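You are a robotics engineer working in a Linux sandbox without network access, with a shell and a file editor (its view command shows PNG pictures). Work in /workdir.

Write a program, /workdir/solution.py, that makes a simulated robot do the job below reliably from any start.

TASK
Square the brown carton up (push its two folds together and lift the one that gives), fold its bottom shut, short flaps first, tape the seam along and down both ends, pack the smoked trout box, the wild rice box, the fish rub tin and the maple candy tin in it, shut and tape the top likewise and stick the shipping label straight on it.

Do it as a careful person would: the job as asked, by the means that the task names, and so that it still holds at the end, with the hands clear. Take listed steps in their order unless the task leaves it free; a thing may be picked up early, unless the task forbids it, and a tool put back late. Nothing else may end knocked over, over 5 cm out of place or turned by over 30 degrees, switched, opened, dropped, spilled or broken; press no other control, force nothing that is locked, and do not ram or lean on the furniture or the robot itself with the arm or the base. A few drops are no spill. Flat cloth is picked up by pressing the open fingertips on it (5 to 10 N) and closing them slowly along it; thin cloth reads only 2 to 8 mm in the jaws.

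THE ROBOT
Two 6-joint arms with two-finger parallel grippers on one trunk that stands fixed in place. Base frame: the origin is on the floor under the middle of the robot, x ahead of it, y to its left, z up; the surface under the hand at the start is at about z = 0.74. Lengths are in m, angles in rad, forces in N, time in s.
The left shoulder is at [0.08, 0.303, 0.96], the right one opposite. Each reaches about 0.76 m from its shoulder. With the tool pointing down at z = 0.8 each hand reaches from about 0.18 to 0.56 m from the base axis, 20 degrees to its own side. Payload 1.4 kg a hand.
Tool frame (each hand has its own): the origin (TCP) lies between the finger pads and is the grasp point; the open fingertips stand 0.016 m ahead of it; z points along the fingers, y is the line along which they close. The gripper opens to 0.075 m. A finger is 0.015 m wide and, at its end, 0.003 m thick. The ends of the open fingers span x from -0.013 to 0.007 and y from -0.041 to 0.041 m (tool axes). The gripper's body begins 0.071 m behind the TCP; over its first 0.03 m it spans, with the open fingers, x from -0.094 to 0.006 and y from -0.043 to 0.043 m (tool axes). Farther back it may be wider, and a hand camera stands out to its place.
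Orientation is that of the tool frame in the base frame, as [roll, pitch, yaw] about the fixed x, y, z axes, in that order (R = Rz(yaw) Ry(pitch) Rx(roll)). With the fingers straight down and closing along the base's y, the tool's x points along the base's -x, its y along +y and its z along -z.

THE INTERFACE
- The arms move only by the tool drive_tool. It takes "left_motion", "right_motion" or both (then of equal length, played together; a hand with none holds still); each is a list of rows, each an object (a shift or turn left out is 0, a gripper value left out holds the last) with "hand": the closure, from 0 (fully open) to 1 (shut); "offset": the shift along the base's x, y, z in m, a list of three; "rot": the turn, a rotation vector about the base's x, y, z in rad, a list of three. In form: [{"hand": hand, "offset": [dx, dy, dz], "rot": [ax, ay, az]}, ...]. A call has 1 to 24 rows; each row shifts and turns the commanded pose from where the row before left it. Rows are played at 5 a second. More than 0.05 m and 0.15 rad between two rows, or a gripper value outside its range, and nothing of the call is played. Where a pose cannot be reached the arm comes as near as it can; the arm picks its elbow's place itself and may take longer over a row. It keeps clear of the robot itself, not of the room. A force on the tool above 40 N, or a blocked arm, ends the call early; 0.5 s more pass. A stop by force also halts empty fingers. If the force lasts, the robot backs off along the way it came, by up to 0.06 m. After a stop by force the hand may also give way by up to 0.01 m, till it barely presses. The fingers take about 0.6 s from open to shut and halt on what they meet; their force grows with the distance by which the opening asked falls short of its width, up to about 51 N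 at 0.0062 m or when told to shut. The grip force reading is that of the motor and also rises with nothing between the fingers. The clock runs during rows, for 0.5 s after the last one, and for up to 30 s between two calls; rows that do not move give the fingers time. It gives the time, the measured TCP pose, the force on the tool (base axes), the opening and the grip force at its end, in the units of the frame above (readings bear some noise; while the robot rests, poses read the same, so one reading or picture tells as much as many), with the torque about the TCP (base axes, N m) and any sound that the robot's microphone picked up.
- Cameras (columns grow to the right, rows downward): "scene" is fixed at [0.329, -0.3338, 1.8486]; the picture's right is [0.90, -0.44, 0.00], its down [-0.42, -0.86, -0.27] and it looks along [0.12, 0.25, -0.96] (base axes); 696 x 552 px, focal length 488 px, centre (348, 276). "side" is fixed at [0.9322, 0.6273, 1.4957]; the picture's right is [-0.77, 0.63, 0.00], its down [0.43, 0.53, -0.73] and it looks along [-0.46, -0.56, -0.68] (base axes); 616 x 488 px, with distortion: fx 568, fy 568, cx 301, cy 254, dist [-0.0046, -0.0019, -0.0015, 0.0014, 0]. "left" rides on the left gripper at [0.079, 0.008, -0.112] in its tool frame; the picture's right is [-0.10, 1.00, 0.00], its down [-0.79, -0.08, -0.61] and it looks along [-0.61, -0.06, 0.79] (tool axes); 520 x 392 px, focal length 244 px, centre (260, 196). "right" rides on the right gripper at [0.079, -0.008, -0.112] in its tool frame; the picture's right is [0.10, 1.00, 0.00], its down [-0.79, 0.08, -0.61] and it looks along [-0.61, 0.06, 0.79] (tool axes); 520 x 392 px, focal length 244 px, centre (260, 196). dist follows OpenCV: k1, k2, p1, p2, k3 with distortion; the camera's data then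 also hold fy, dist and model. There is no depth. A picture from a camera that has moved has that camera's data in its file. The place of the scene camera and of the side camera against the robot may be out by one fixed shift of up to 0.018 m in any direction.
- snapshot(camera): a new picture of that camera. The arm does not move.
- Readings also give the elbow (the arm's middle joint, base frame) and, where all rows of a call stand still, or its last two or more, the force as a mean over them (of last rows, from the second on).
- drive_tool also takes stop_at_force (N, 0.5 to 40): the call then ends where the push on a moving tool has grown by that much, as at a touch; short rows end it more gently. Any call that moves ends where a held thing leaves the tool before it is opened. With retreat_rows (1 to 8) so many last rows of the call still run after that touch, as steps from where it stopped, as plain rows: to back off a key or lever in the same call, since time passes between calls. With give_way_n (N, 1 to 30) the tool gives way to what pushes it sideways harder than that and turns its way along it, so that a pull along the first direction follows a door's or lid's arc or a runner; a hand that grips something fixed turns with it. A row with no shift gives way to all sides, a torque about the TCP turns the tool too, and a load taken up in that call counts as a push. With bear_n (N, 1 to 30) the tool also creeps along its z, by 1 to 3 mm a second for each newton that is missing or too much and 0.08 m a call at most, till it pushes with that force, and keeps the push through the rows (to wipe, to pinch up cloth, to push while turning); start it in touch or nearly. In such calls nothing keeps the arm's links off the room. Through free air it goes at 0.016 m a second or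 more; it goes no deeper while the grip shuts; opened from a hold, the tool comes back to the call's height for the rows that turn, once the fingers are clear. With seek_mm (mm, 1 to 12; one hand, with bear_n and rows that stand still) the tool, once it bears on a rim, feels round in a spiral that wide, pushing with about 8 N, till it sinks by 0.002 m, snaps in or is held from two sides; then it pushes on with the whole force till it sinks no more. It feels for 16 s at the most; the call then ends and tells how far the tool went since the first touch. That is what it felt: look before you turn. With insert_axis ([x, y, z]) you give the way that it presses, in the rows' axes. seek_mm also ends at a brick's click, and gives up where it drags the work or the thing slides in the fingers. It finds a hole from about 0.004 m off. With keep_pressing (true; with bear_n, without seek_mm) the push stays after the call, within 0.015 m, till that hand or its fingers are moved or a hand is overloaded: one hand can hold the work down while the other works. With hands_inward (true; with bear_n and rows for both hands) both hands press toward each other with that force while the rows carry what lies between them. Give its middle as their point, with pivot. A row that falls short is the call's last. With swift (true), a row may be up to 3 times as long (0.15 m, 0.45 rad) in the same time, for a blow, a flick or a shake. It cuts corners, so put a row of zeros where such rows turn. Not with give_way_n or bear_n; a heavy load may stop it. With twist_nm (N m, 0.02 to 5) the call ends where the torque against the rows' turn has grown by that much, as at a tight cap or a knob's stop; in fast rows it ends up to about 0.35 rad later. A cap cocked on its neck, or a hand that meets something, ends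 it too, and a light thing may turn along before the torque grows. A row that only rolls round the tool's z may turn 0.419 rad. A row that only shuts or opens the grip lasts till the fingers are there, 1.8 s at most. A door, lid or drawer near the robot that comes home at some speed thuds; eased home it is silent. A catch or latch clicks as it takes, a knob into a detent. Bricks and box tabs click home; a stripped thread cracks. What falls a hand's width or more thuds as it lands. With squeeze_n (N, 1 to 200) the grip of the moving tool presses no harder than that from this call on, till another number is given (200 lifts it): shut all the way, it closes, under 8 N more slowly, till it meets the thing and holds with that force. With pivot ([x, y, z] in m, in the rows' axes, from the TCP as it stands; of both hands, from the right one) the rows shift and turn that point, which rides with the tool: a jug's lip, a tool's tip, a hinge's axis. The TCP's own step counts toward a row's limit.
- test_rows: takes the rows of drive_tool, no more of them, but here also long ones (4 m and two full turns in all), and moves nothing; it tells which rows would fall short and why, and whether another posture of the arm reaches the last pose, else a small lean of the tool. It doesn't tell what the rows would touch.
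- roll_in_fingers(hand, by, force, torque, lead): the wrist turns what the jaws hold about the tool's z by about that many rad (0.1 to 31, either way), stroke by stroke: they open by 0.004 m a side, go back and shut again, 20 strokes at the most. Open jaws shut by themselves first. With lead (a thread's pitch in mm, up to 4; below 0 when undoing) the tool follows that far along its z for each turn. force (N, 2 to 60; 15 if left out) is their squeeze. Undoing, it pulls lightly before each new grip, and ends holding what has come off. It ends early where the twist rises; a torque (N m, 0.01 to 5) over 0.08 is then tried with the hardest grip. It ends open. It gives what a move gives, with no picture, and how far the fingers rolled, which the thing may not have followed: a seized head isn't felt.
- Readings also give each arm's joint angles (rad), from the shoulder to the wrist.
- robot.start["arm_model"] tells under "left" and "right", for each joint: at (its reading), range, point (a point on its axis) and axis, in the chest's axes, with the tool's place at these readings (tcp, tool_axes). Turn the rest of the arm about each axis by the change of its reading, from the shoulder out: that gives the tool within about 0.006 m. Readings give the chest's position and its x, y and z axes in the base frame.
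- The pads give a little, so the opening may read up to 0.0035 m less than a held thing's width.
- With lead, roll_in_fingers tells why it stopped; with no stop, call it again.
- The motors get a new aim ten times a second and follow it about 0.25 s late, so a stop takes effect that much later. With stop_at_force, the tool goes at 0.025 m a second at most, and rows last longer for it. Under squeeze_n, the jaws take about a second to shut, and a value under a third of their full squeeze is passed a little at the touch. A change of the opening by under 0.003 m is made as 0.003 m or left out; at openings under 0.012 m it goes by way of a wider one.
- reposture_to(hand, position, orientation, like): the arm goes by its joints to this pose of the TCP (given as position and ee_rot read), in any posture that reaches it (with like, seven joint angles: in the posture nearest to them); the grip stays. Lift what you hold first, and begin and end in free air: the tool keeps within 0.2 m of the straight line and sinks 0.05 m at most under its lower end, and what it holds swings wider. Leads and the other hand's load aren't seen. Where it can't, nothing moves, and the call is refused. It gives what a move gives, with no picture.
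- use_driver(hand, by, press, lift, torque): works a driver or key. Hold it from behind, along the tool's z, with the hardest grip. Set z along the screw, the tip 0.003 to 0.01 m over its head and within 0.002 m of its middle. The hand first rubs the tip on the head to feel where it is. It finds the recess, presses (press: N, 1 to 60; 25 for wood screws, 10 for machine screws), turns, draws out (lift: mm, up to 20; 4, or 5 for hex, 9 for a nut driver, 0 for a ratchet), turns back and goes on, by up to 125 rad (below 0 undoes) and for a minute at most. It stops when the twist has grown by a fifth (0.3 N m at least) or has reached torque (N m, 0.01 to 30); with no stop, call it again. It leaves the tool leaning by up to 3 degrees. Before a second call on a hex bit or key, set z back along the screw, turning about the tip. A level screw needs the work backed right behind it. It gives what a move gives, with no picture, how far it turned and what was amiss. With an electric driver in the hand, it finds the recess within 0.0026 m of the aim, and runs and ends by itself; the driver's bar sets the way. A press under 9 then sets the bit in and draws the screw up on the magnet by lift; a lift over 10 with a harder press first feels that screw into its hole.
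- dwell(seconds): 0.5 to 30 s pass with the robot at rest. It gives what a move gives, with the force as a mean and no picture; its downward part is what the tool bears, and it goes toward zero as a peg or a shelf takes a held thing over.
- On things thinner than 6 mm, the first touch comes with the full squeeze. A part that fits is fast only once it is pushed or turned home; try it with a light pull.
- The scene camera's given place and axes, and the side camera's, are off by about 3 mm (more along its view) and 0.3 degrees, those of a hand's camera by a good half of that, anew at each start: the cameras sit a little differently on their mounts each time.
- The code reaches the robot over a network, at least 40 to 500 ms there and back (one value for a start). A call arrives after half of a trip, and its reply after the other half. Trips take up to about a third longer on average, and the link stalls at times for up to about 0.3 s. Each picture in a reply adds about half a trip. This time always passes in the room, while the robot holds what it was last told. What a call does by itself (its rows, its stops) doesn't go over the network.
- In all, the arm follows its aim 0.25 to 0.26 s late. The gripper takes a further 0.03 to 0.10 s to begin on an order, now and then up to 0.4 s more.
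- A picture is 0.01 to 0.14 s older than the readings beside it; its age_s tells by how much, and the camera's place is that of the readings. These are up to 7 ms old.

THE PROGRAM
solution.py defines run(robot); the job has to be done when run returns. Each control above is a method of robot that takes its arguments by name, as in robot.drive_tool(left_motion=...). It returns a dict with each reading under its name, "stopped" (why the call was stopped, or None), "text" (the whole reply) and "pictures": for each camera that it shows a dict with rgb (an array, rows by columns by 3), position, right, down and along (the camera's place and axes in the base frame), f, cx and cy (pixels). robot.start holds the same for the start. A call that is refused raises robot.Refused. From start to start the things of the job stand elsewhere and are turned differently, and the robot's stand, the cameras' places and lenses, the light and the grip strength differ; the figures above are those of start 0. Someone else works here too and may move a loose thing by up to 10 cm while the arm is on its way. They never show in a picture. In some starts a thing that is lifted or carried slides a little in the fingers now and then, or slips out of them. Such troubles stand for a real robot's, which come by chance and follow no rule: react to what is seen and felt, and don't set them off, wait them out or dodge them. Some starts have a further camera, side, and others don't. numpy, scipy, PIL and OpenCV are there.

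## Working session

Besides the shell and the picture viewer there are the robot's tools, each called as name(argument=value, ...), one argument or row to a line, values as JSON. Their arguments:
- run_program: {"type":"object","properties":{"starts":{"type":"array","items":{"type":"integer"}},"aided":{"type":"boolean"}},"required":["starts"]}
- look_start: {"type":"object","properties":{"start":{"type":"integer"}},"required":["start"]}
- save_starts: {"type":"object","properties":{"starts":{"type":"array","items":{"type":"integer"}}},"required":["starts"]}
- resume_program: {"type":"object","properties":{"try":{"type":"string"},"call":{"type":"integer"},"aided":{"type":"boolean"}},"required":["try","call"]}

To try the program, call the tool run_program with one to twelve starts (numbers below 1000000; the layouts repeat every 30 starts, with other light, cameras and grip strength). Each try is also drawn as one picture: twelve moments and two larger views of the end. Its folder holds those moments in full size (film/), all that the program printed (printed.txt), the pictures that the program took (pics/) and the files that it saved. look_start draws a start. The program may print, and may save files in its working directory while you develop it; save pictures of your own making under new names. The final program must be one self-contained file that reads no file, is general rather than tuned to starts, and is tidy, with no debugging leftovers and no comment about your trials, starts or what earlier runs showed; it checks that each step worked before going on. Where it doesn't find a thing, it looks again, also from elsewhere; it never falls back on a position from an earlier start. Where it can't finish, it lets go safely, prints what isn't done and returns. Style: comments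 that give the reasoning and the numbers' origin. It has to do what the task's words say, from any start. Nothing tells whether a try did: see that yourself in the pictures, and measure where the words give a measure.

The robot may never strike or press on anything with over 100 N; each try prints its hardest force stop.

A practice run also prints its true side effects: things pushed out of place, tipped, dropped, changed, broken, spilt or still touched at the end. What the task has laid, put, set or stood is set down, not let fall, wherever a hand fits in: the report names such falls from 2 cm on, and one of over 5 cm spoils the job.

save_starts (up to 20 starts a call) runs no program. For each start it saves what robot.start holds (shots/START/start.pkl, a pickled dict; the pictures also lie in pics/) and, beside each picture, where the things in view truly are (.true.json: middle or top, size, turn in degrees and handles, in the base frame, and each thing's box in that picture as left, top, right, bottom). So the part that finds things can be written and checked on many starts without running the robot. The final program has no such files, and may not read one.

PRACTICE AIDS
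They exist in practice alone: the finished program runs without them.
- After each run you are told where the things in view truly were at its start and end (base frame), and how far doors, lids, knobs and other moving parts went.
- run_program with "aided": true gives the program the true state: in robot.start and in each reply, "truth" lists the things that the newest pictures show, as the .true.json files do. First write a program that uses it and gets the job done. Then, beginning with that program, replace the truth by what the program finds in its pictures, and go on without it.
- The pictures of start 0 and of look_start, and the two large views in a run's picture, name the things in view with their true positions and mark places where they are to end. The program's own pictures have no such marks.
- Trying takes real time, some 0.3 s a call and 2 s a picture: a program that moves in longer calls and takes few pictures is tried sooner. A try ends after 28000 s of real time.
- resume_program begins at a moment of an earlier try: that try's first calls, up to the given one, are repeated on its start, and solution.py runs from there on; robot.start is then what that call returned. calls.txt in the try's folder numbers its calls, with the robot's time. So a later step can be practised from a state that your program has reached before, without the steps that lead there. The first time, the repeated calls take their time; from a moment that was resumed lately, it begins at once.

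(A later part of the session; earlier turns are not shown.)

run_program(
  starts=[2,19,21,23,10,0,5,9,12,14,16,22],
  aided=true,
)

```text
start 2: the program ran to its end; ended at 1119 s after 558 calls; force stops 0; side effects: none; picture: runs/089_start2/film.png
truly, at the start (base frame, m): brown carton middle [0.442, -0.006, 0.742], turned -77.0 degrees; smoked trout box middle [0.325, 0.241, 0.754], turned 119.0 degrees; brown carton inside top [0.399, -0.016, 0.823], turned -77.0 degrees; wild rice box middle [0.462, 0.411, 0.758], turned 36.0 degrees; fish rub tin middle [0.47, 0.194, 0.759], turned 95.0 degrees; maple candy tin middle [0.607, 0.275, 0.759], turned 88.0 degrees; shipping label middle [0.552, -0.555, 0.815], turned -110.0 degrees; blue tape gun middle [0.405, -0.379, 0.769], turned 1.0 degrees; label feeder middle [0.577, -0.564, 0.777], turned -110.0 degrees; brown carton right bottom flap middle [0.4, -0.211, 0.745], turned to -0.0 degrees (shut 90.0, open 0.0); brown carton back bottom flap middle [0.39, -0.182, 0.751], turned to 0.0 degrees (shut 90.0, open 0.0); brown carton right wall middle [0.486, -0.191, 0.745], turned to 2.0 degrees (shut 90.0, open 0.0); brown carton back wall middle [0.479, -0.161, 0.751], turned to 178.0 degrees (shut 90.0, open 0.0)
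truly, at the end (base frame, m): brown carton middle [0.535, -0.106, 0.792], turned -86.0 degrees; smoked trout box middle [0.443, -0.112, 0.757], turned -175.0 degrees; brown carton inside top [0.454, -0.112, 0.748], turned -86.0 degrees; fish rub tin middle [0.41, -0.047, 0.767], turned 12.0 degrees; maple candy tin middle [0.485, -0.039, 0.767], turned 4.0 degrees; shipping label middle [0.409, -0.113, 0.845], turned 4.0 degrees; blue tape gun middle [0.404, -0.38, 0.769], turned 2.0 degrees
truly, parts that move: brown carton right bottom flap turns from 90 (shut) to 0 (open) degrees: -0 at the start, -0 to 155.8 on the way, 91.2 at the end; brown carton back bottom flap turns from 90 (shut) to 0 (open) degrees: 0 at the start, -19.5 to 90.4 on the way, 90 at the end; brown carton right wall turns from 90 (shut) to 0 (open) degrees: 2 at the start, 2 to 92.3 on the way, 91.8 at the end; brown carton back wall turns from 90 (shut) to 0 (open) degrees: 178 at the start, 45 to 178 on the way, 88.2 at the end; brown carton left bottom flap turns from 90 (shut) to 0 (open) degrees: 0 at the start, -5.4 to 129.9 on the way, 89.7 at the end; brown carton left wall turns from 90 (shut) to 0 (open) degrees: 2 at the start, 2 to 135 on the way, 91.8 at the end; brown carton left top flap turns from 90 (shut) to 0 (open) degrees: 0 at the start, -5.5 to 125.9 on the way, 90 at the end; brown carton front top flap turns from 90 (shut) to 0 (open) degrees: 0 at the start, -0.4 to 90.4 on the way, 90.1 at the end
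558 ok

start 19: the program ran to its end; ended at 1311 s after 557 calls; force stops 0; side effects: smoked trout box was let fall 2 cm into its place; picture: runs/089_start19/film.png
truly, at the start (base frame, m): brown carton middle [0.298, 0.118, 0.742], turned -74.0 degrees; smoked trout box middle [0.236, 0.407, 0.754], turned -85.0 degrees; brown carton inside top [0.256, 0.105, 0.823], turned -74.0 degrees; wild rice box middle [0.359, 0.424, 0.758], turned 171.0 degrees; fish rub tin middle [0.401, 0.308, 0.759], turned -86.0 degrees; maple candy tin middle [0.502, 0.335, 0.759], turned -58.0 degrees; shipping label middle [0.459, -0.416, 0.815], turned -112.0 degrees; brown carton back bottom flap middle [0.256, -0.061, 0.751], turned to 0.0 degrees (shut 90.0, open 0.0); brown carton back wall middle [0.343, -0.036, 0.751], turned to 178.0 degrees (shut 90.0, open 0.0); brown carton front bottom flap middle [0.211, 0.092, 0.742], turned to 0.0 degrees (shut 90.0, open 0.0); brown carton left bottom flap middle [0.206, 0.122, 0.748], turned to 0.0 degrees (shut 90.0, open 0.0); brown carton left wall middle [0.29, 0.147, 0.748], turned to 2.0 degrees (shut 90.0, open 0.0); brown carton back top flap middle [0.431, -0.01, 0.751], turned to 0.0 degrees (shut 90.0, open 0.0); brown carton front top flap middle [0.386, 0.144, 0.742], turned to 0.0 degrees (shut 90.0, open 0.0); brown carton left top flap middle [0.374, 0.171, 0.748], turned to 0.0 degrees (shut 90.0, open 0.0); blue tape gun middle [0.369, -0.238, 0.769], turned -6.0 degrees
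truly, at the end (base frame, m): brown carton middle [0.526, 0.005, 0.792], turned -86.0 degrees; smoked trout box middle [0.435, 0.0, 0.757], turned -175.0 degrees; brown carton inside top [0.444, -0.001, 0.748], turned -86.0 degrees; wild rice box middle [0.44, 0.005, 0.789], turned -175.0 degrees; fish rub tin middle [0.402, 0.064, 0.767], turned -164.0 degrees; maple candy tin middle [0.482, 0.068, 0.767], turned -142.0 degrees; shipping label middle [0.407, -0.005, 0.845], turned 3.0 degrees; label feeder middle [0.483, -0.425, 0.777], turned -112.0 degrees
truly, parts that move: brown carton back bottom flap turns from 90 (shut) to 0 (open) degrees: 0 at the start, -17.4 to 90.8 on the way, 90 at the end; brown carton back wall turns from 90 (shut) to 0 (open) degrees: 178 at the start, 45 to 178 on the way, 88.3 at the end; brown carton front bottom flap turns from 90 (shut) to 0 (open) degrees: 0 at the start, -0.7 to 90.4 on the way, 90 at the end; brown carton left bottom flap turns from 90 (shut) to 0 (open) degrees: 0 at the start, -6.5 to 142.2 on the way, 89.7 at the end; brown carton left wall turns from 90 (shut) to 0 (open) degrees: 2 at the start, 2 to 135 on the way, 91.7 at the end; brown carton back top flap turns from 90 (shut) to 0 (open) degrees: 0 at the start, -1.6 to 90.3 on the way, 90.2 at the end; brown carton front top flap turns from 90 (shut) to 0 (open) degrees: 0 at the start, -2.5 to 90.4 on the way, 90.1 at the end; brown carton left top flap turns from 90 (shut) to 0 (open) degrees: 0 at the start, -4.9 to 124.1 on the way, 89.9 at the end
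557 ok

start 21: the program ran to its end; ended at 502 s after 266 calls; force stops 0; side effects: post carton back bottom is still touched; post carton front bottom is still touched; picture: runs/089_start21/film.png
truly, at the start (base frame, m): brown carton middle [0.421, 0.097, 0.742], turned 12.0 degrees; smoked trout box middle [0.334, 0.402, 0.754], turned -85.0 degrees; brown carton inside top [0.431, 0.054, 0.823], turned 12.0 degrees; wild rice box middle [0.565, 0.547, 0.758], turned -126.0 degrees; fish rub tin middle [0.673, 0.361, 0.759], turned -155.0 degrees; maple candy tin middle [0.482, 0.426, 0.759], turned 100.0 degrees; shipping label middle [0.437, -0.432, 0.815], turned -69.0 degrees; brown carton left bottom flap middle [0.411, 0.005, 0.748], turned to 0.0 degrees (shut 90.0, open 0.0); brown carton left wall middle [0.392, 0.091, 0.748], turned to 2.0 degrees (shut 90.0, open 0.0); brown carton front bottom flap middle [0.441, 0.008, 0.742], turned to 0.0 degrees (shut 90.0, open 0.0); brown carton left top flap middle [0.373, 0.176, 0.748], turned to 0.0 degrees (shut 90.0, open 0.0); brown carton front top flap middle [0.402, 0.186, 0.742], turned to 0.0 degrees (shut 90.0, open 0.0); blue tape gun middle [0.527, -0.189, 0.769], turned 24.0 degrees; brown carton back top flap middle [0.558, 0.22, 0.751], turned to 0.0 degrees (shut 90.0, open 0.0); brown carton right top flap middle [0.588, 0.223, 0.745], turned to -0.0 degrees (shut 90.0, open 0.0); brown carton back bottom flap middle [0.597, 0.042, 0.751], turned to 0.0 degrees (shut 90.0, open 0.0)
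truly, at the end (base frame, m): brown carton middle [0.366, -0.11, 0.871], turned -91.0 degrees; smoked trout box middle [0.334, 0.402, 0.754], turned -85.0 degrees; brown carton inside top [0.448, -0.112, 0.916], turned -91.0 degrees; wild rice box middle [0.413, 0.534, 0.758], turned -180.0 degrees; fish rub tin middle [0.44, 0.342, 0.759], turned -155.0 degrees; maple candy tin middle [0.482, 0.426, 0.759], turned 100.0 degrees; shipping label middle [0.437, -0.432, 0.815], turned -69.0 degrees; brown carton left bottom flap middle [0.451, -0.037, 0.918], turned to 90.0 degrees (shut 90.0, open 0.0); brown carton left wall middle [0.45, 0.003, 0.871], turned to 92.2 degrees (shut 90.0, open 0.0); brown carton front bottom flap middle [0.407, -0.111, 0.922], turned to 90.3 degrees (shut 90.0, open 0.0); brown carton back bottom flap middle [0.489, -0.106, 0.922], turned to 90.3 degrees (shut 90.0, open 0.0); brown carton back wall middle [0.53, -0.107, 0.871], turned to 87.8 degrees (shut 90.0, open 0.0); brown carton right bottom flap middle [0.445, -0.18, 0.914], turned to 95.3 degrees (shut 90.0, open 0.0); brown carton left top flap middle [0.45, 0.003, 0.784], turned to 0.0 degrees (shut 90.0, open 0.0); brown carton right wall middle [0.446, -0.22, 0.871], turned to 92.2 degrees (shut 90.0, open 0.0); blue tape gun middle [0.339, -0.296, 0.769], turned -70.0 degrees
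truly, parts that move: brown carton left bottom flap turns from 90 (shut) to 0 (open) degrees: 0 at the start, -6 to 132.1 on the way, 90 at the end; brown carton left wall turns from 90 (shut) to 0 (open) degrees: 2 at the start, 2 to 135 on the way, 92.2 at the end; brown carton front bottom flap turns from 90 (shut) to 0 (open) degrees: 0 at the start, -1.4 to 90.3 on the way, 90.3 at the end; brown carton left top flap turns from 90 (shut) to 0 (open) degrees: 0 at the start, 0 to 0 on the way, 0 at the end; brown carton front top flap turns from 90 (shut) to 0 (open) degrees: 0 at the start, -6.3 to 4.1 on the way, -2.7 at the end; brown carton back top flap turns from 90 (shut) to 0 (open) degrees: 0 at the start, -0.1 to 4.3 on the way, 4.3 at the end; brown carton right top flap turns from 90 (shut) to 0 (open) degrees: -0 at the start, -0.1 to -0 on the way, -0 at the end; brown carton back bottom flap turns from 90 (shut) to 0 (open) degrees: 0 at the start, -18.2 to 90.8 on the way, 90.3 at the end
264 FAILED the tape gun could not be taken @tape_bottom:1773 tape_seam:1758 take_gun:1160

start 23: the program ran to its end; ended at 435 s after 237 calls; force stops 0; side effects: post carton back bottom is still touched; post carton front bottom is still touched; post gun is still touched; picture: runs/089_start23/film.png
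truly, at the start (base frame, m): brown carton middle [0.488, 0.127, 0.742], turned -82.0 degrees; smoked trout box middle [0.529, 0.463, 0.754], turned 90.0 degrees; brown carton inside top [0.444, 0.121, 0.823], turned -82.0 degrees; wild rice box middle [0.359, 0.31, 0.758], turned -111.0 degrees; fish rub tin middle [0.364, 0.444, 0.759], turned 51.0 degrees; maple candy tin middle [0.599, 0.327, 0.759], turned -26.0 degrees; shipping label middle [0.354, -0.459, 0.815], turned -85.0 degrees; brown carton back bottom flap middle [0.42, -0.044, 0.751], turned to 0.0 degrees (shut 90.0, open 0.0); brown carton right bottom flap middle [0.428, -0.073, 0.745], turned to -0.0 degrees (shut 90.0, open 0.0); brown carton front bottom flap middle [0.398, 0.114, 0.742], turned to 0.0 degrees (shut 90.0, open 0.0); brown carton left bottom flap middle [0.397, 0.145, 0.748], turned to 0.0 degrees (shut 90.0, open 0.0); brown carton back wall middle [0.511, -0.031, 0.751], turned to 178.0 degrees (shut 90.0, open 0.0); brown carton right wall middle [0.515, -0.061, 0.745], turned to 2.0 degrees (shut 90.0, open 0.0); brown carton left wall middle [0.484, 0.157, 0.748], turned to 2.0 degrees (shut 90.0, open 0.0); blue tape gun middle [0.422, -0.255, 0.769], turned -23.0 degrees; brown carton left top flap middle [0.57, 0.169, 0.748], turned to 0.0 degrees (shut 90.0, open 0.0)
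truly, at the end (base frame, m): brown carton middle [0.362, -0.11, 0.871], turned -94.0 degrees; smoked trout box middle [0.529, 0.463, 0.754], turned 90.0 degrees; brown carton inside top [0.443, -0.116, 0.916], turned -94.0 degrees; wild rice box middle [0.402, 0.35, 0.758], turned 180.0 degrees; fish rub tin middle [0.364, 0.444, 0.759], turned 51.0 degrees; maple candy tin middle [0.433, 0.507, 0.759], turned -26.0 degrees; shipping label middle [0.354, -0.459, 0.815], turned -85.0 degrees; brown carton left bottom flap middle [0.45, -0.042, 0.919], turned to 89.5 degrees (shut 90.0, open 0.0); blue tape gun middle [0.412, -0.29, 1.016], turned 171.0 degrees; brown carton left wall middle [0.452, -0.001, 0.871], turned to 92.1 degrees (shut 90.0, open 0.0); brown carton back bottom flap middle [0.485, -0.113, 0.927], turned to 82.7 degrees (shut 90.0, open 0.0); brown carton front bottom flap middle [0.402, -0.112, 0.928], turned to 82.2 degrees (shut 90.0, open 0.0); brown carton back wall middle [0.525, -0.115, 0.871], turned to 87.9 degrees (shut 90.0, open 0.0); brown carton right bottom flap middle [0.437, -0.184, 0.915], turned to 94.8 degrees (shut 90.0, open 0.0); brown carton left top flap middle [0.452, -0.001, 0.784], turned to 0.0 degrees (shut 90.0, open 0.0); brown carton right wall middle [0.435, -0.224, 0.871], turned to 92.1 degrees (shut 90.0, open 0.0)
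truly, parts that move: brown carton back bottom flap turns from 90 (shut) to 0 (open) degrees: 0 at the start, -19.5 to 90.7 on the way, 82.7 at the end; brown carton right bottom flap turns from 90 (shut) to 0 (open) degrees: -0 at the start, -0.5 to 156.6 on the way, 94.8 at the end; brown carton front bottom flap turns from 90 (shut) to 0 (open) degrees: 0 at the start, -1 to 90.3 on the way, 82.2 at the end; brown carton left bottom flap turns from 90 (shut) to 0 (open) degrees: 0 at the start, -5.7 to 128.1 on the way, 89.5 at the end; brown carton back wall turns from 90 (shut) to 0 (open) degrees: 178 at the start, 45 to 178 on the way, 87.9 at the end; brown carton right wall turns from 90 (shut) to 0 (open) degrees: 2 at the start, 2 to 135 on the way, 92.1 at the end; brown carton left wall turns from 90 (shut) to 0 (open) degrees: 2 at the start, 2 to 135 on the way, 92.1 at the end; brown carton left top flap turns from 90 (shut) to 0 (open) degrees: 0 at the start, 0 to 0 on the way, 0 at the end
235 FAILED an arm stopped (stopped in row 2 (right hand): the arm was blocked; the commanded pose is now the measured one) @tape_bottom:1773 tape_seam:1761 lay_tape:1721 roll:1714

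start 10: the program ran to its end; ended at 972 s after 515 calls; force stops 0; side effects: post gun is still touched; picture: runs/089_start10/film.png
truly, at the start (base frame, m): brown carton middle [0.398, 0.083, 0.742], turned -86.0 degrees; smoked trout box middle [0.381, 0.377, 0.754], turned 40.0 degrees; brown carton inside top [0.354, 0.08, 0.823], turned -86.0 degrees; wild rice box middle [0.443, 0.261, 0.758], turned -160.0 degrees; fish rub tin middle [0.597, 0.423, 0.759], turned 168.0 degrees; maple candy tin middle [0.632, 0.306, 0.759], turned 35.0 degrees; shipping label middle [0.397, -0.43, 0.815], turned -128.0 degrees; brown carton back bottom flap middle [0.317, -0.082, 0.751], turned to 0.0 degrees (shut 90.0, open 0.0); brown carton back wall middle [0.409, -0.076, 0.751], turned to 178.0 degrees (shut 90.0, open 0.0); brown carton front bottom flap middle [0.307, 0.077, 0.742], turned to 0.0 degrees (shut 90.0, open 0.0); brown carton left bottom flap middle [0.309, 0.108, 0.748], turned to 0.0 degrees (shut 90.0, open 0.0); brown carton left wall middle [0.396, 0.113, 0.748], turned to 2.0 degrees (shut 90.0, open 0.0); brown carton back top flap middle [0.5, -0.07, 0.751], turned to 0.0 degrees (shut 90.0, open 0.0); brown carton front top flap middle [0.489, 0.089, 0.742], turned to 0.0 degrees (shut 90.0, open 0.0); brown carton left top flap middle [0.484, 0.119, 0.748], turned to 0.0 degrees (shut 90.0, open 0.0); blue tape gun middle [0.547, -0.233, 0.769], turned 3.0 degrees
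truly, at the end (base frame, m): brown carton middle [0.529, -0.104, 0.792], turned -86.0 degrees; maple candy tin middle [0.489, -0.031, 0.767], turned -52.0 degrees; shipping label middle [0.397, -0.43, 0.815], turned -128.0 degrees; blue tape gun middle [0.432, 0.173, 0.939], turned -75.0 degrees; brown carton left wall middle [0.44, 0.004, 0.792], turned to 91.9 degrees (shut 90.0, open 0.0); brown carton left top flap middle [0.441, -0.037, 0.839], turned to 90.0 degrees (shut 90.0, open 0.0); brown carton back top flap middle [0.406, -0.108, 0.843], turned to 90.3 degrees (shut 90.0, open 0.0); brown carton front top flap middle [0.489, -0.107, 0.843], turned to 90.2 degrees (shut 90.0, open 0.0); brown carton back wall middle [0.366, -0.111, 0.792], turned to 88.1 degrees (shut 90.0, open 0.0); brown carton right top flap middle [0.454, -0.178, 0.836], turned to 94.9 degrees (shut 90.0, open 0.0); leaflet middle [0.849, 0.125, 0.873], turned -87.0 degrees
truly, parts that move: brown carton back bottom flap turns from 90 (shut) to 0 (open) degrees: 0 at the start, -19.3 to 90.4 on the way, 90 at the end; brown carton back wall turns from 90 (shut) to 0 (open) degrees: 178 at the start, 45 to 178 on the way, 88.1 at the end; brown carton front bottom flap turns from 90 (shut) to 0 (open) degrees: 0 at the start, 0 to 90.3 on the way, 90 at the end; brown carton left bottom flap turns from 90 (shut) to 0 (open) degrees: 0 at the start, -5 to 127.4 on the way, 89.7 at the end; brown carton left wall turns from 90 (shut) to 0 (open) degrees: 2 at the start, 2 to 135 on the way, 91.9 at the end; brown carton back top flap turns from 90 (shut) to 0 (open) degrees: 0 at the start, -1.6 to 90.3 on the way, 90.3 at the end; brown carton front top flap turns from 90 (shut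) to 0 (open) degrees: 0 at the start, -2.2 to 90.4 on the way, 90.2 at the end; brown carton left top flap turns from 90 (shut) to 0 (open) degrees: 0 at the start, -5.3 to 124.5 on the way, 90 at the end
513 FAILED the tape was not cut @tape_top:1781 tape_seam:1761 lay_tape:1749

start 0: the program ran to its end; ended at 1187 s after 554 calls; force stops 0; side effects: none; picture: runs/089_start0/film.png
truly, at the start (base frame, m): brown carton middle [0.484, 0.089, 0.742], turned -100.0 degrees; smoked trout box middle [0.32, 0.256, 0.754], turned 103.0 degrees; brown carton inside top [0.441, 0.097, 0.823], turned -100.0 degrees; wild rice box middle [0.38, 0.427, 0.758], turned 137.0 degrees; fish rub tin middle [0.491, 0.428, 0.759], turned 173.0 degrees; maple candy tin middle [0.535, 0.306, 0.759], turned -6.0 degrees; shipping label middle [0.385, -0.496, 0.815], turned -65.0 degrees; brown carton back bottom flap middle [0.366, -0.052, 0.751], turned to 0.0 degrees (shut 90.0, open 0.0); brown carton back wall middle [0.456, -0.068, 0.751], turned to 178.0 degrees (shut 90.0, open 0.0); brown carton front bottom flap middle [0.395, 0.105, 0.742], turned to 0.0 degrees (shut 90.0, open 0.0); brown carton left bottom flap middle [0.404, 0.134, 0.748], turned to 0.0 degrees (shut 90.0, open 0.0); brown carton left wall middle [0.49, 0.119, 0.748], turned to 2.0 degrees (shut 90.0, open 0.0); brown carton back top flap middle [0.546, -0.084, 0.751], turned to 0.0 degrees (shut 90.0, open 0.0); brown carton front top flap middle [0.574, 0.073, 0.742], turned to 0.0 degrees (shut 90.0, open 0.0); brown carton left top flap middle [0.576, 0.104, 0.748], turned to 0.0 degrees (shut 90.0, open 0.0); blue tape gun middle [0.51, -0.295, 0.769], turned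 -8.0 degrees
truly, at the end (base frame, m): brown carton middle [0.531, -0.056, 0.792], turned -86.0 degrees; smoked trout box middle [0.435, -0.062, 0.757], turned 4.0 degrees; brown carton inside top [0.449, -0.062, 0.748], turned -86.0 degrees; wild rice box middle [0.451, -0.063, 0.789], turned 4.0 degrees; fish rub tin middle [0.41, 0.005, 0.767], turned 86.0 degrees; maple candy tin middle [0.489, 0.01, 0.767], turned -76.0 degrees; shipping label middle [0.422, -0.069, 0.845], turned 4.0 degrees; label feeder middle [0.409, -0.485, 0.777], turned -65.0 degrees
truly, parts that move: brown carton back bottom flap turns from 90 (shut) to 0 (open) degrees: 0 at the start, -19.5 to 90.4 on the way, 90 at the end; brown carton back wall turns from 90 (shut) to 0 (open) degrees: 178 at the start, 45 to 178 on the way, 88.2 at the end; brown carton front bottom flap turns from 90 (shut) to 0 (open) degrees: 0 at the start, -1.5 to 90.3 on the way, 90 at the end; brown carton left bottom flap turns from 90 (shut) to 0 (open) degrees: 0 at the start, -5.2 to 127.9 on the way, 89.7 at the end; brown carton left wall turns from 90 (shut) to 0 (open) degrees: 2 at the start, 2 to 135 on the way, 91.8 at the end; brown carton back top flap turns from 90 (shut) to 0 (open) degrees: 0 at the start, -1.5 to 90.3 on the way, 90.3 at the end; brown carton front top flap turns from 90 (shut) to 0 (open) degrees: 0 at the start, -1.9 to 90.4 on the way, 90 at the end; brown carton left top flap turns from 90 (shut) to 0 (open) degrees: 0 at the start, -5.5 to 125.9 on the way, 90 at the end
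554 ok

start 5: the program ran to its end; ended at 1115 s after 579 calls; force stops 0; side effects: none; picture: runs/089_start5/film.png
truly, at the start (base frame, m): smoked trout box middle [0.314, 0.424, 0.754], turned 12.0 degrees; brown carton inside top [0.455, 0.157, 0.823], turned -103.0 degrees; wild rice box middle [0.476, 0.348, 0.758], turned -121.0 degrees; fish rub tin middle [0.322, 0.285, 0.759], turned -102.0 degrees; maple candy tin middle [0.31, 0.178, 0.759], turned -116.0 degrees; shipping label middle [0.365, -0.429, 0.815], turned -109.0 degrees; brown carton back bottom flap middle [0.373, 0.012, 0.751], turned to 0.0 degrees (shut 90.0, open 0.0); brown carton right bottom flap middle [0.37, -0.018, 0.745], turned to -0.0 degrees (shut 90.0, open 0.0); brown carton left bottom flap middle [0.42, 0.196, 0.748], turned to 0.0 degrees (shut 90.0, open 0.0); brown carton front bottom flap middle [0.409, 0.168, 0.742], turned to 0.0 degrees (shut 90.0, open 0.0); brown carton back wall middle [0.462, -0.009, 0.751], turned to 178.0 degrees (shut 90.0, open 0.0); brown carton right wall middle [0.455, -0.038, 0.745], turned to 2.0 degrees (shut 90.0, open 0.0); brown carton left wall middle [0.505, 0.177, 0.748], turned to 2.0 degrees (shut 90.0, open 0.0); brown carton right top flap middle [0.541, -0.058, 0.745], turned to -0.0 degrees (shut 90.0, open 0.0); blue tape gun middle [0.431, -0.237, 0.769], turned 3.0 degrees; brown carton back top flap middle [0.551, -0.029, 0.751], turned to 0.0 degrees (shut 90.0, open 0.0)
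truly, at the end (base frame, m): smoked trout box middle [0.435, 0.008, 0.757], turned 5.0 degrees; brown carton inside top [0.447, 0.008, 0.748], turned -86.0 degrees; wild rice box middle [0.435, 0.012, 0.789], turned -175.0 degrees; fish rub tin middle [0.404, 0.075, 0.767], turned 172.0 degrees; maple candy tin middle [0.481, 0.081, 0.767], turned 159.0 degrees; shipping label middle [0.411, 0.006, 0.845], turned 5.0 degrees; label feeder middle [0.389, -0.437, 0.777], turned -109.0 degrees
truly, parts that move: brown carton back bottom flap turns from 90 (shut) to 0 (open) degrees: 0 at the start, -19.3 to 90.4 on the way, 90 at the end; brown carton right bottom flap turns from 90 (shut) to 0 (open) degrees: -0 at the start, -0.4 to 155.5 on the way, 90.8 at the end; brown carton left bottom flap turns from 90 (shut) to 0 (open) degrees: 0 at the start, -5.2 to 128.8 on the way, 89.7 at the end; brown carton front bottom flap turns from 90 (shut) to 0 (open) degrees: 0 at the start, -1 to 90.4 on the way, 90 at the end; brown carton back wall turns from 90 (shut) to 0 (open) degrees: 178 at the start, 45 to 178 on the way, 88.3 at the end; brown carton right wall turns from 90 (shut) to 0 (open) degrees: 2 at the start, 2 to 135 on the way, 91.7 at the end; brown carton left wall turns from 90 (shut) to 0 (open) degrees: 2 at the start, 2 to 135 on the way, 91.7 at the end; brown carton right top flap turns from 90 (shut) to 0 (open) degrees: -0 at the start, -0 to 154.8 on the way, 94 at the end
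579 ok

start 9: the program ran to its end; ended at 489 s after 256 calls; force stops 0; side effects: post carton back bottom is still touched; post carton front bottom is still touched; picture: runs/089_start9/film.png
truly, at the start (base frame, m): smoked trout box middle [0.494, 0.433, 0.754], turned 149.0 degrees; brown carton inside top [0.414, 0.105, 0.823], turned -108.0 degrees; wild rice box middle [0.677, 0.39, 0.758], turned -89.0 degrees; fish rub tin middle [0.527, 0.288, 0.759], turned 164.0 degrees; maple candy tin middle [0.344, 0.409, 0.759], turned -23.0 degrees; shipping label middle [0.437, -0.427, 0.815], turned -93.0 degrees; brown carton back bottom flap middle [0.32, -0.032, 0.751], turned to 0.0 degrees (shut 90.0, open 0.0); brown carton right bottom flap middle [0.314, -0.062, 0.745], turned to -0.0 degrees (shut 90.0, open 0.0); brown carton back wall middle [0.407, -0.061, 0.751], turned to 178.0 degrees (shut 90.0, open 0.0); brown carton right wall middle [0.397, -0.09, 0.745], turned to 2.0 degrees (shut 90.0, open 0.0); brown carton front bottom flap middle [0.369, 0.12, 0.742], turned to 0.0 degrees (shut 90.0, open 0.0); brown carton left bottom flap middle [0.382, 0.147, 0.748], turned to 0.0 degrees (shut 90.0, open 0.0); brown carton back top flap middle [0.494, -0.089, 0.751], turned to 0.0 degrees (shut 90.0, open 0.0); brown carton right top flap middle [0.481, -0.116, 0.745], turned to -0.0 degrees (shut 90.0, open 0.0); brown carton left wall middle [0.466, 0.12, 0.748], turned to 2.0 degrees (shut 90.0, open 0.0); brown carton front top flap middle [0.543, 0.063, 0.742], turned to 0.0 degrees (shut 90.0, open 0.0)
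truly, at the end (base frame, m): brown carton middle [0.364, -0.111, 0.871], turned -92.0 degrees; smoked trout box middle [0.494, 0.433, 0.754], turned 149.0 degrees; brown carton inside top [0.446, -0.114, 0.916], turned -92.0 degrees; wild rice box middle [0.358, 0.521, 0.758], turned -180.0 degrees; fish rub tin middle [0.411, 0.338, 0.759], turned 165.0 degrees; maple candy tin middle [0.344, 0.409, 0.759], turned -23.0 degrees; shipping label middle [0.437, -0.427, 0.815], turned -93.0 degrees; brown carton left bottom flap middle [0.451, -0.04, 0.918], turned to 90.0 degrees (shut 90.0, open 0.0); brown carton left wall middle [0.451, 0.001, 0.871], turned to 92.3 degrees (shut 90.0, open 0.0); brown carton back bottom flap middle [0.488, -0.109, 0.922], turned to 90.1 degrees (shut 90.0, open 0.0); brown carton front bottom flap middle [0.405, -0.112, 0.922], turned to 90.3 degrees (shut 90.0, open 0.0); brown carton back wall middle [0.528, -0.111, 0.871], turned to 87.7 degrees (shut 90.0, open 0.0); brown carton right bottom flap middle [0.442, -0.182, 0.914], turned to 95.3 degrees (shut 90.0, open 0.0); brown carton left top flap middle [0.451, 0.001, 0.784], turned to -0.0 degrees (shut 90.0, open 0.0); brown carton right wall middle [0.442, -0.223, 0.871], turned to 92.3 degrees (shut 90.0, open 0.0); blue tape gun middle [0.337, -0.304, 0.769], turned -69.0 degrees
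truly, parts that move: brown carton back bottom flap turns from 90 (shut) to 0 (open) degrees: 0 at the start, -19.7 to 90.8 on the way, 90.1 at the end; brown carton right bottom flap turns from 90 (shut) to 0 (open) degrees: -0 at the start, -0 to 157.7 on the way, 95.3 at the end; brown carton back wall turns from 90 (shut) to 0 (open) degrees: 178 at the start, 45 to 178 on the way, 87.7 at the end; brown carton right wall turns from 90 (shut) to 0 (open) degrees: 2 at the start, 2 to 135 on the way, 92.3 at the end; brown carton front bottom flap turns from 90 (shut) to 0 (open) degrees: 0 at the start, -1.2 to 90.3 on the way, 90.3 at the end; brown carton left bottom flap turns from 90 (shut) to 0 (open) degrees: 0 at the start, -5.7 to 132.1 on the way, 90 at the end; brown carton back top flap turns from 90 (shut) to 0 (open) degrees: 0 at the start, -1.1 to 4.1 on the way, 3.2 at the end; brown carton right top flap turns from 90 (shut) to 0 (open) degrees: -0 at the start, -0 to -0 on the way, -0 at the end
254 FAILED the tape gun could not be taken @tape_bottom:1773 tape_seam:1758 take_gun:1160

start 12: the program ran to its end; ended at 564 s after 272 calls; force stops 0; side effects: post carton left bottom is still touched; post carton front bottom is still touched; picture: runs/089_start12/film.png
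truly, at the start (base frame, m): brown carton middle [0.43, 0.05, 0.742], turned -90.0 degrees; smoked trout box middle [0.292, 0.349, 0.754], turned 48.0 degrees; brown carton inside top [0.385, 0.05, 0.823], turned -90.0 degrees; wild rice box middle [0.604, 0.256, 0.758], turned -47.0 degrees; fish rub tin middle [0.402, 0.338, 0.759], turned 66.0 degrees; maple candy tin middle [0.419, 0.21, 0.759], turned -169.0 degrees; shipping label middle [0.435, -0.48, 0.815], turned -90.0 degrees; brown carton back bottom flap middle [0.339, -0.11, 0.751], turned to 0.0 degrees (shut 90.0, open 0.0); brown carton right bottom flap middle [0.343, -0.14, 0.745], turned to -0.0 degrees (shut 90.0, open 0.0); brown carton front bottom flap middle [0.339, 0.05, 0.742], turned to 0.0 degrees (shut 90.0, open 0.0); brown carton left bottom flap middle [0.343, 0.08, 0.748], turned to 0.0 degrees (shut 90.0, open 0.0); brown carton back wall middle [0.43, -0.11, 0.751], turned to 178.0 degrees (shut 90.0, open 0.0); brown carton right wall middle [0.43, -0.14, 0.745], turned to 2.0 degrees (shut 90.0, open 0.0); brown carton left wall middle [0.43, 0.08, 0.748], turned to 2.0 degrees (shut 90.0, open 0.0); brown carton back top flap middle [0.521, -0.11, 0.751], turned to 0.0 degrees (shut 90.0, open 0.0); brown carton right top flap middle [0.517, -0.14, 0.745], turned to -0.0 degrees (shut 90.0, open 0.0)
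truly, at the end (base frame, m): brown carton middle [0.365, -0.114, 0.871], turned -90.0 degrees; smoked trout box middle [0.292, 0.349, 0.754], turned 48.0 degrees; brown carton inside top [0.447, -0.114, 0.916], turned -90.0 degrees; wild rice box middle [0.522, 0.348, 0.758], turned 0.0 degrees; fish rub tin middle [0.402, 0.338, 0.759], turned 66.0 degrees; maple candy tin middle [0.432, 0.428, 0.759], turned -168.0 degrees; shipping label middle [0.435, -0.48, 0.815], turned -90.0 degrees; brown carton left bottom flap middle [0.448, -0.041, 0.915], turned to 94.9 degrees (shut 90.0, open 0.0); brown carton front bottom flap middle [0.365, -0.114, 0.963], turned to -0.2 degrees (shut 90.0, open 0.0); brown carton left wall middle [0.448, -0.001, 0.871], turned to 90.9 degrees (shut 90.0, open 0.0); brown carton back bottom flap middle [0.498, -0.112, 0.949], turned to 48.7 degrees (shut 90.0, open 0.0); brown carton right bottom flap middle [0.446, -0.184, 0.915], turned to 94.9 degrees (shut 90.0, open 0.0); brown carton left top flap middle [0.448, -0.001, 0.784], turned to 0.0 degrees (shut 90.0, open 0.0); brown carton front top flap middle [0.365, -0.114, 0.78], turned to -0.4 degrees (shut 90.0, open 0.0); brown carton back wall middle [0.529, -0.112, 0.871], turned to 89.1 degrees (shut 90.0, open 0.0); brown carton right wall middle [0.447, -0.225, 0.871], turned to 90.9 degrees (shut 90.0, open 0.0)
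truly, parts that move: brown carton back bottom flap turns from 90 (shut) to 0 (open) degrees: 0 at the start, -19.4 to 90.6 on the way, 48.7 at the end; brown carton right bottom flap turns from 90 (shut) to 0 (open) degrees: -0 at the start, -0 to 157.5 on the way, 94.9 at the end; brown carton front bottom flap turns from 90 (shut) to 0 (open) degrees: 0 at the start, -5.1 to 3 on the way, -0.2 at the end; brown carton left bottom flap turns from 90 (shut) to 0 (open) degrees: 0 at the start, -4.8 to 123.7 on the way, 94.9 at the end; brown carton back wall turns from 90 (shut) to 0 (open) degrees: 178 at the start, 45 to 178 on the way, 89.1 at the end; brown carton right wall turns from 90 (shut) to 0 (open) degrees: 2 at the start, 2 to 135 on the way, 90.9 at the end; brown carton left wall turns from 90 (shut) to 0 (open) degrees: 2 at the start, 2 to 135 on the way, 90.9 at the end; brown carton back top flap turns from 90 (shut) to 0 (open) degrees: 0 at the start, 0 to 2.2 on the way, 1.3 at the end
270 FAILED a long flap could not be folded @shut_bottom:1769 fold_shut:1677

start 14: the program ran to its end; ended at 1100 s after 590 calls; force stops 0; side effects: smoked trout box was let fall 2 cm into its place; picture: runs/089_start14/film.png
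truly, at the start (base frame, m): brown carton middle [0.477, 0.002, 0.742], turned -85.0 degrees; smoked trout box middle [0.508, 0.178, 0.754], turned -6.0 degrees; brown carton inside top [0.433, -0.002, 0.823], turned -85.0 degrees; wild rice box middle [0.527, 0.309, 0.758], turned -112.0 degrees; fish rub tin middle [0.711, 0.177, 0.759], turned -95.0 degrees; maple candy tin middle [0.694, 0.022, 0.759], turned 142.0 degrees; shipping label middle [0.649, -0.559, 0.815], turned -86.0 degrees; brown carton back bottom flap middle [0.401, -0.165, 0.751], turned to 0.0 degrees (shut 90.0, open 0.0); brown carton front bottom flap middle [0.386, -0.006, 0.742], turned to 0.0 degrees (shut 90.0, open 0.0); brown carton left bottom flap middle [0.387, 0.024, 0.748], turned to 0.0 degrees (shut 90.0, open 0.0); brown carton back wall middle [0.492, -0.157, 0.751], turned to 178.0 degrees (shut 90.0, open 0.0); brown carton left wall middle [0.474, 0.032, 0.748], turned to 2.0 degrees (shut 90.0, open 0.0); brown carton back top flap middle [0.583, -0.148, 0.751], turned to 0.0 degrees (shut 90.0, open 0.0); brown carton front top flap middle [0.568, 0.011, 0.742], turned to 0.0 degrees (shut 90.0, open 0.0); brown carton left top flap middle [0.561, 0.041, 0.748], turned to 0.0 degrees (shut 90.0, open 0.0); blue tape gun middle [0.554, -0.342, 0.769], turned -1.0 degrees
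truly, at the end (base frame, m): brown carton middle [0.527, -0.106, 0.792], turned -86.0 degrees; smoked trout box middle [0.434, -0.113, 0.757], turned 3.0 degrees; brown carton inside top [0.446, -0.111, 0.748], turned -86.0 degrees; wild rice box middle [0.434, -0.111, 0.789], turned -176.0 degrees; fish rub tin middle [0.403, -0.043, 0.767], turned 149.0 degrees; maple candy tin middle [0.485, -0.047, 0.767], turned 136.0 degrees; shipping label middle [0.412, -0.118, 0.845], turned 2.0 degrees
truly, parts that move: brown carton back bottom flap turns from 90 (shut) to 0 (open) degrees: 0 at the start, -18.6 to 90.8 on the way, 90 at the end; brown carton front bottom flap turns from 90 (shut) to 0 (open) degrees: 0 at the start, -0.5 to 90.3 on the way, 90 at the end; brown carton left bottom flap turns from 90 (shut) to 0 (open) degrees: 0 at the start, -5.6 to 136 on the way, 89.7 at the end; brown carton back wall turns from 90 (shut) to 0 (open) degrees: 178 at the start, 45 to 178 on the way, 88.2 at the end; brown carton left wall turns from 90 (shut) to 0 (open) degrees: 2 at the start, 2 to 135 on the way, 91.8 at the end; brown carton back top flap turns from 90 (shut) to 0 (open) degrees: 0 at the start, -1.5 to 90.3 on the way, 90.3 at the end; brown carton front top flap turns from 90 (shut) to 0 (open) degrees: 0 at the start, -1.4 to 90.4 on the way, 90.1 at the end; brown carton left top flap turns from 90 (shut) to 0 (open) degrees: 0 at the start, -5.9 to 124.1 on the way, 90 at the end
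590 ok

start 16: the program ran to its end; ended at 1094 s after 585 calls; force stops 0; side effects: none; picture: runs/089_start16/film.png
truly, at the start (base frame, m): brown carton middle [0.38, 0.1, 0.742], turned -90.0 degrees; smoked trout box middle [0.27, 0.33, 0.754], turned -87.0 degrees; brown carton inside top [0.335, 0.1, 0.823], turned -90.0 degrees; wild rice box middle [0.368, 0.288, 0.758], turned 86.0 degrees; fish rub tin middle [0.447, 0.401, 0.759], turned 83.0 degrees; maple candy tin middle [0.357, 0.432, 0.759], turned 81.0 degrees; shipping label middle [0.385, -0.43, 0.815], turned -90.0 degrees; label feeder middle [0.411, -0.43, 0.777], turned -90.0 degrees; blue tape gun middle [0.379, -0.27, 0.769], turned 0.0 degrees; brown carton left bottom flap middle [0.293, 0.13, 0.748], turned to 0.0 degrees (shut 90.0, open 0.0); brown carton left wall middle [0.38, 0.13, 0.748], turned to 2.0 degrees (shut 90.0, open 0.0); brown carton front bottom flap middle [0.289, 0.1, 0.742], turned to 0.0 degrees (shut 90.0, open 0.0); brown carton right bottom flap middle [0.293, -0.09, 0.745], turned to -0.0 degrees (shut 90.0, open 0.0); brown carton right wall middle [0.38, -0.09, 0.745], turned to 2.0 degrees (shut 90.0, open 0.0); brown carton left top flap middle [0.467, 0.13, 0.748], turned to 0.0 degrees (shut 90.0, open 0.0); brown carton back bottom flap middle [0.289, -0.06, 0.751], turned to 0.0 degrees (shut 90.0, open 0.0)
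truly, at the end (base frame, m): brown carton middle [0.525, -0.031, 0.792], turned -87.0 degrees; smoked trout box middle [0.432, -0.039, 0.759], turned -176.0 degrees; brown carton inside top [0.444, -0.036, 0.748], turned -87.0 degrees; wild rice box middle [0.434, -0.032, 0.791], turned 5.0 degrees; fish rub tin middle [0.403, 0.023, 0.767], turned -4.0 degrees; maple candy tin middle [0.476, 0.03, 0.767], turned -5.0 degrees; shipping label middle [0.404, -0.051, 0.845], turned 3.0 degrees; label feeder middle [0.411, -0.43, 0.777], turned -90.0 degrees
truly, parts that move: brown carton left bottom flap turns from 90 (shut) to 0 (open) degrees: 0 at the start, -6 to 131.1 on the way, 89.7 at the end; brown carton left wall turns from 90 (shut) to 0 (open) degrees: 2 at the start, 2 to 135 on the way, 91.8 at the end; brown carton front bottom flap turns from 90 (shut) to 0 (open) degrees: 0 at the start, -0.8 to 90.4 on the way, 90 at the end; brown carton right bottom flap turns from 90 (shut) to 0 (open) degrees: -0 at the start, -0 to 154.5 on the way, 89.7 at the end; brown carton right wall turns from 90 (shut) to 0 (open) degrees: 2 at the start, 2 to 135 on the way, 91.8 at the end; brown carton left top flap turns from 90 (shut) to 0 (open) degrees: 0 at the start, -5.2 to 124 on the way, 90 at the end; brown carton back bottom flap turns from 90 (shut) to 0 (open) degrees: 0 at the start, -18.2 to 90.7 on the way, 90 at the end; brown carton front top flap turns from 90 (shut) to 0 (open) degrees: 0 at the start, -0.5 to 90.4 on the way, 90.1 at the end
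585 ok

start 22: the program ran to its end; ended at 1067 s after 544 calls; force stops 0; side effects: none; picture: runs/089_start22/film.png
truly, at the start (base frame, m): brown carton middle [0.485, 0.127, 0.742], turned -174.0 degrees; smoked trout box middle [0.249, 0.428, 0.754], turned -83.0 degrees; brown carton inside top [0.481, 0.171, 0.823], turned -174.0 degrees; wild rice box middle [0.355, 0.496, 0.758], turned 67.0 degrees; fish rub tin middle [0.476, 0.517, 0.759], turned -122.0 degrees; maple candy tin middle [0.531, 0.379, 0.759], turned -150.0 degrees; shipping label middle [0.385, -0.38, 0.815], turned -90.0 degrees; brown carton right top flap middle [0.305, 0.02, 0.745], turned to -0.0 degrees (shut 90.0, open 0.0); brown carton back top flap middle [0.336, 0.02, 0.751], turned to 0.0 degrees (shut 90.0, open 0.0); brown carton right wall middle [0.296, 0.107, 0.745], turned to 2.0 degrees (shut 90.0, open 0.0); brown carton back wall middle [0.326, 0.11, 0.751], turned to 178.0 degrees (shut 90.0, open 0.0); brown carton back bottom flap middle [0.317, 0.201, 0.751], turned to 0.0 degrees (shut 90.0, open 0.0); brown carton right bottom flap middle [0.287, 0.194, 0.745], turned to -0.0 degrees (shut 90.0, open 0.0); brown carton front bottom flap middle [0.476, 0.218, 0.742], turned to 0.0 degrees (shut 90.0, open 0.0); brown carton front top flap middle [0.495, 0.036, 0.742], turned to 0.0 degrees (shut 90.0, open 0.0); brown carton left bottom flap middle [0.506, 0.217, 0.748], turned to 0.0 degrees (shut 90.0, open 0.0)
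truly, at the end (base frame, m): brown carton middle [0.525, 0.029, 0.792], turned -86.0 degrees; smoked trout box middle [0.432, 0.027, 0.757], turned -175.0 degrees; brown carton inside top [0.444, 0.023, 0.748], turned -86.0 degrees; wild rice box middle [0.432, 0.029, 0.789], turned 5.0 degrees; fish rub tin middle [0.399, 0.09, 0.767], turned 150.0 degrees; maple candy tin middle [0.478, 0.099, 0.767], turned 126.0 degrees; shipping label middle [0.407, 0.02, 0.845], turned 4.0 degrees; label feeder middle [0.411, -0.38, 0.777], turned -90.0 degrees
truly, parts that move: brown carton right top flap turns from 90 (shut) to 0 (open) degrees: -0 at the start, -0 to 157.2 on the way, 95.7 at the end; brown carton back top flap turns from 90 (shut) to 0 (open) degrees: 0 at the start, -2.2 to 90.3 on the way, 90.2 at the end; brown carton right wall turns from 90 (shut) to 0 (open) degrees: 2 at the start, 2 to 92.7 on the way, 91.8 at the end; brown carton back wall turns from 90 (shut) to 0 (open) degrees: 178 at the start, 45 to 178 on the way, 88.2 at the end; brown carton back bottom flap turns from 90 (shut) to 0 (open) degrees: 0 at the start, -19.3 to 90.7 on the way, 90 at the end; brown carton right bottom flap turns from 90 (shut) to 0 (open) degrees: -0 at the start, -0 to 155.1 on the way, 90.6 at the end; brown carton front bottom flap turns from 90 (shut) to 0 (open) degrees: 0 at the start, -1.4 to 90.3 on the way, 90 at the end; brown carton front top flap turns from 90 (shut) to 0 (open) degrees: 0 at the start, -0.4 to 90.4 on the way, 90.1 at the end
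544 ok
```

```bash
cd /workdir; for s in 21 9; do ./st 089_$s 5 14 | cut -c1-150; done; ./lg 089_12 228 252 | cut -c1-150
```

```text
228 = fit_carton (444,-105 h-0.2 () 0.593) T B[90 95 90 90]
229 = spot_gun 270,-221 h-64.9 T -
231 gun:1148 R[0,0,3 r1 w54.9] B[90 95 90 90] G 272,-221,769 y-65 t0 
233 = still_there True 
234 reach:380 R[17,4,10 r4 w55.2] B[90 95 90 90] 
235 gun:1159 R[-2,-3,1 r1 w54.9] c 448,-108,871 h-0.8 w92 B[90 95 90 90] G 279,-219,769 y-67 t0 
237 gun:1143 R[-1,0,0 r0 w54.9] B[90 95 90 90] G - 
238 = spot_gun 276,-219 h-66.4 T -
240 gun:1148 R[-1,2,1 r1 w54.9] c 447,-108,871 h-1.0 w92 B[90 95 90 90] G 279,-219,769 y-67 t0 
222 = fit_carton (438,-108 h-1.4 () 0.449) T B[90 95 90 90]
223 = spot_gun 271,-232 h-64.9 T -
225 gun:1148 R[-2,-3,0 r0 w55.4] c 441,-110,871 h-2.6 w92 B[90 95 90 90] G 273,-228,769 y-65 t0 
228 = still_there False 
229 gun:1159 R[-1,-1,1 r1 w55.4] 
231 gun:1143 R[-3,-2,-1 r1 w55.4] B[90 95 90 90] G - 
232 = spot_gun 271,-232 h-64.9 T -
234 gun:1148 R[-3,-2,-1 r1 w55.4] c 441,-110,871 h-2.6 w92 B[90 95 90 90] G 273,-228,769 y-65 t0 
228 fold_far_flap:1624 R[-3,2,-6 r1 w49.6] c 450,-110,871 h1.3 t90 w91 B[95 95 0 49] 
230 see_while_held:1560 R[-4,3,-3 r1 w49.6] c 450,-110,871 h1.3 t90 w91 B[95 95 -0 49] 
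231 = fit_carton (452,-110 h1.6 (-1.72 48.8 97.3 93 2) 0.86) T c 450,-110,871 h1.3 t90 w91 B[95 95 -0 49]
233 fold_far_flap:1620 R[-4,1,-9 r2 w49.6] 
236 fold_far_flap:1622 R[9,1,7 r3 w49.6] c 448,-110,871 h1.0 t90 w91 B[95 95 0 59] 
237 press_over:1593 L[5,0,4 r1 w35.3] R[-28,5,-18 r8 w49.9] c 449,-110,871 h1.0 t90 w91 B[95 95 -0 72] 
238 press_over:1604 L[4,0,5 r1 w35.0] R[2,3,3 r1 w49.6] c 449,-110,871 h1.0 t90 w91 B[95 95 -0 63] 
239 fold_far_flap:1624 R[-2,1,-7 r1 w49.6] c 448,-110,871 h0.8 t90 w91 B[95 95 0 49] 
241 see_while_held:1560 R[-2,1,-4 r1 w49.6] 
242 = fit_carton (452,-110 h1.2 (-1.56 49.4 97.3 93 2) 0.86) T c 448,-110,871 h0.8 t90 w91 B[95 95 0 49]
244 fold_far_flap:1620 R[-4,2,-8 r1 w49.6] 
247 fold_far_flap:1622 R[8,1,6 r3 w49.6] c 446,-110,871 h0.8 t90 w91 B[95 95 0 59] 
248 press_over:1593 L[5,0,4 r1 w35.3] R[-28,4,-17 r8 w49.9] c 448,-111,871 h0.3 t90 w91 B[95 95 -0 72] 
249 press_over:1604 L[4,-1,5 r1 w35.0] R[2,1,2 r1 w49.6] c 448,-111,871 h0.3 t90 w91 B[95 95 -0 63] 
250 fold_far_flap:1624 R[-2,1,-7 r1 w49.6] c 448,-111,871 h0.5 t90 w91 B[95 95 -0 49] 
252 see_while_held:1560 R[-2,2,-3 r1 w49.6] 
```

```bash
cd /workdir && ./st 089_23 5 30 6| cut -c1-170; ./st 089_10 9 60 3| cut -c1-170 | grep -v '\*' | sed 's/T\[.*\]//'
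```

```text
222 = still_there True 
223 reach:380 R[-1,-2,2 r0 w55.0] B[90 95 90 90] 
225 gun:1151 R[-1,1,-1 r1 w21.8] B[90 95 90 90] G 254,-190,769 y-79 t0 
226 gun:1155 R[-3,-1,-1 r1 w21.8] c 443,-108,871 h-4.1 w92 B[90 95 90 90] G 248,-194,910 y-79 t0 
228 seam:1760 R[0,-1,-2 r1 w21.8] B[90 95 90 90] G 421,-331,1095 y68 t91 
229 tape:1717 R[0,0,-3 r1 w21.8] c 443,-108,871 h-4.1 w92 B[90 95 90 90] G 422,-298,1097 y70 t91 
232 tape:1719 R[-1,-3,-1 r1 w21.8] c 443,-108,871 h-4.1 w92 B[90 95 90 90] G 423,-279,1099 y61 t91 
233 tape:1721 R[1,0,-2 r1 w21.8] D88 c 443,-108,871 h-4.1 w92 B[90 95 90 90] G 425,-276,1098 y62 t91 
234 tape:1721 R[-2,1,-10 r2 w21.8] D98 B[90 95 90 90] G 423,-275,1116 y95 heard: rip
235 tape:1721 R[0,0,0 r0 w21.8] c 444,-112,871 h-4.4 w92 B[90 95 82 83] G 423,-277,1109 y179 t83 heard: snap
== 235 FAILED an arm stopped (stopped in row 2 (right hand): the arm was blocked; the commanded pose is now the measured one) @tape_bottom:1
474 gun:1148 R[2,-2,1 r0 w55.1] G 518,-316,769 y-70 t0 
476 = still_there True 
477 reach:380 R[1,-2,1 r0 w55.1] 
478 gun:1151 R[1,-2,0 r0 w21.9] G 518,-316,769 y-70 t0 
479 gun:1155 R[-2,-1,-7 r1 w21.9] G 516,-318,892 y-71 t19 
480 seam:1760 R[0,-2,-3 r1 w21.9] G 453,-334,1099 y28 t97 
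481 tape:1717 R[-1,-2,-4 r1 w21.9] G 454,-302,1020 y33 t96 
484 tape:1719 R[-1,-2,0 r0 w21.9] G 452,-279,1023 y26 t97 
485 tape:1721 R[-2,-1,-1 r1 w21.9] G 451,-279,1022 y28 t97 
486 tape:1721 R[-6,-1,-16 r3 w21.9] G 449,-279,1034 y40 t94 heard: rip, snap, rip
487 tape:1721 R[-5,-1,-18 r4 w21.9] D81 G 449,-279,1055 y43 t94 
488 tape:1723 R[0,4,8 r3 w21.9] G 446,-244,1099 y-13 t99 heard: rip
489 tape:1724 R[-1,-2,-2 r0 w21.9] G 444,-217,1109 y-51 t97 
490 tape:1725 R[-2,-3,-3 r1 w21.9] G 441,-173,1104 y-63 t96 
491 tape:1727 R[-1,-1,-5 r1 w21.9] G 442,-172,1091 y-67 t95 heard: rip
492 tape:1727 R[-1,-4,-5 r1 w21.9] G 441,-150,1091 y-67 t96 heard: rip
493 tape:1727 R[0,-4,-6 r2 w21.9] G 440,-119,1091 y-69 t95 heard: rip
495 tape:1730 L[-1,0,-4 r1] c 448,-108,792 h4.1 w92 G 440,-119,1091 y-69 t95 
496 tape:1731 R[0,-4,-6 r1 w21.9] G 432,18,1071 y-76 t95 heard: rip
497 tape:1732 R[0,-3,-3 r2 w21.9] G 424,161,1020 y-79 t94 heard: snap
498 tape:1733 R[-1,-3,4 r1 w21.9] G 419,209,999 y-79 t94 
499 tape:1734 R[-1,-5,3 r1 w21.9] G 418,267,905 y-81 t92 
500 tape:1735 R[-2,-4,3 r1 w21.9] G 419,269,864 y-81 t91 
501 tape:1736 L[-2,2,0 r0] G 419,269,864 y-81 t91 
503 tape:1738 L[3,-3,5 r1] D96 G 418,269,864 y-81 t91 
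504 tape:1739 R[-2,-5,-12 r2 w21.9] G 416,257,845 y-81 t91 
505 tape:1740 R[3,-9,-11 r3 w21.9] G 421,252,848 y-82 t91 
506 tape:1741 R[5,-10,-2 r2 w21.9] G 424,252,825 y-83 t91 
507 tape:1742 R[2,-8,-3 r2 w21.9] G 424,255,822 y-82 t91 
509 tape:1743 L[-1,2,-2 r0] G 424,255,822 y-82 t91 
510 tape:1747 R[0,-4,-7 r1 w21.9] G 419,219,925 y-79 t94 
511 tape:1747 R[1,-5,-5 r0 w21.9] G 423,152,995 y-75 t96 
512 tape:1747 R[0,-4,2 r1 w21.9] G 422,190,1005 y-75 t96 
513 tape:1747 R[-1,-4,3 r1 w21.9] G 418,239,1007 y-75 t96 
== 513 FAILED the tape was not cut @tape_top:1781 seam:1761 lay_tape:1749
```

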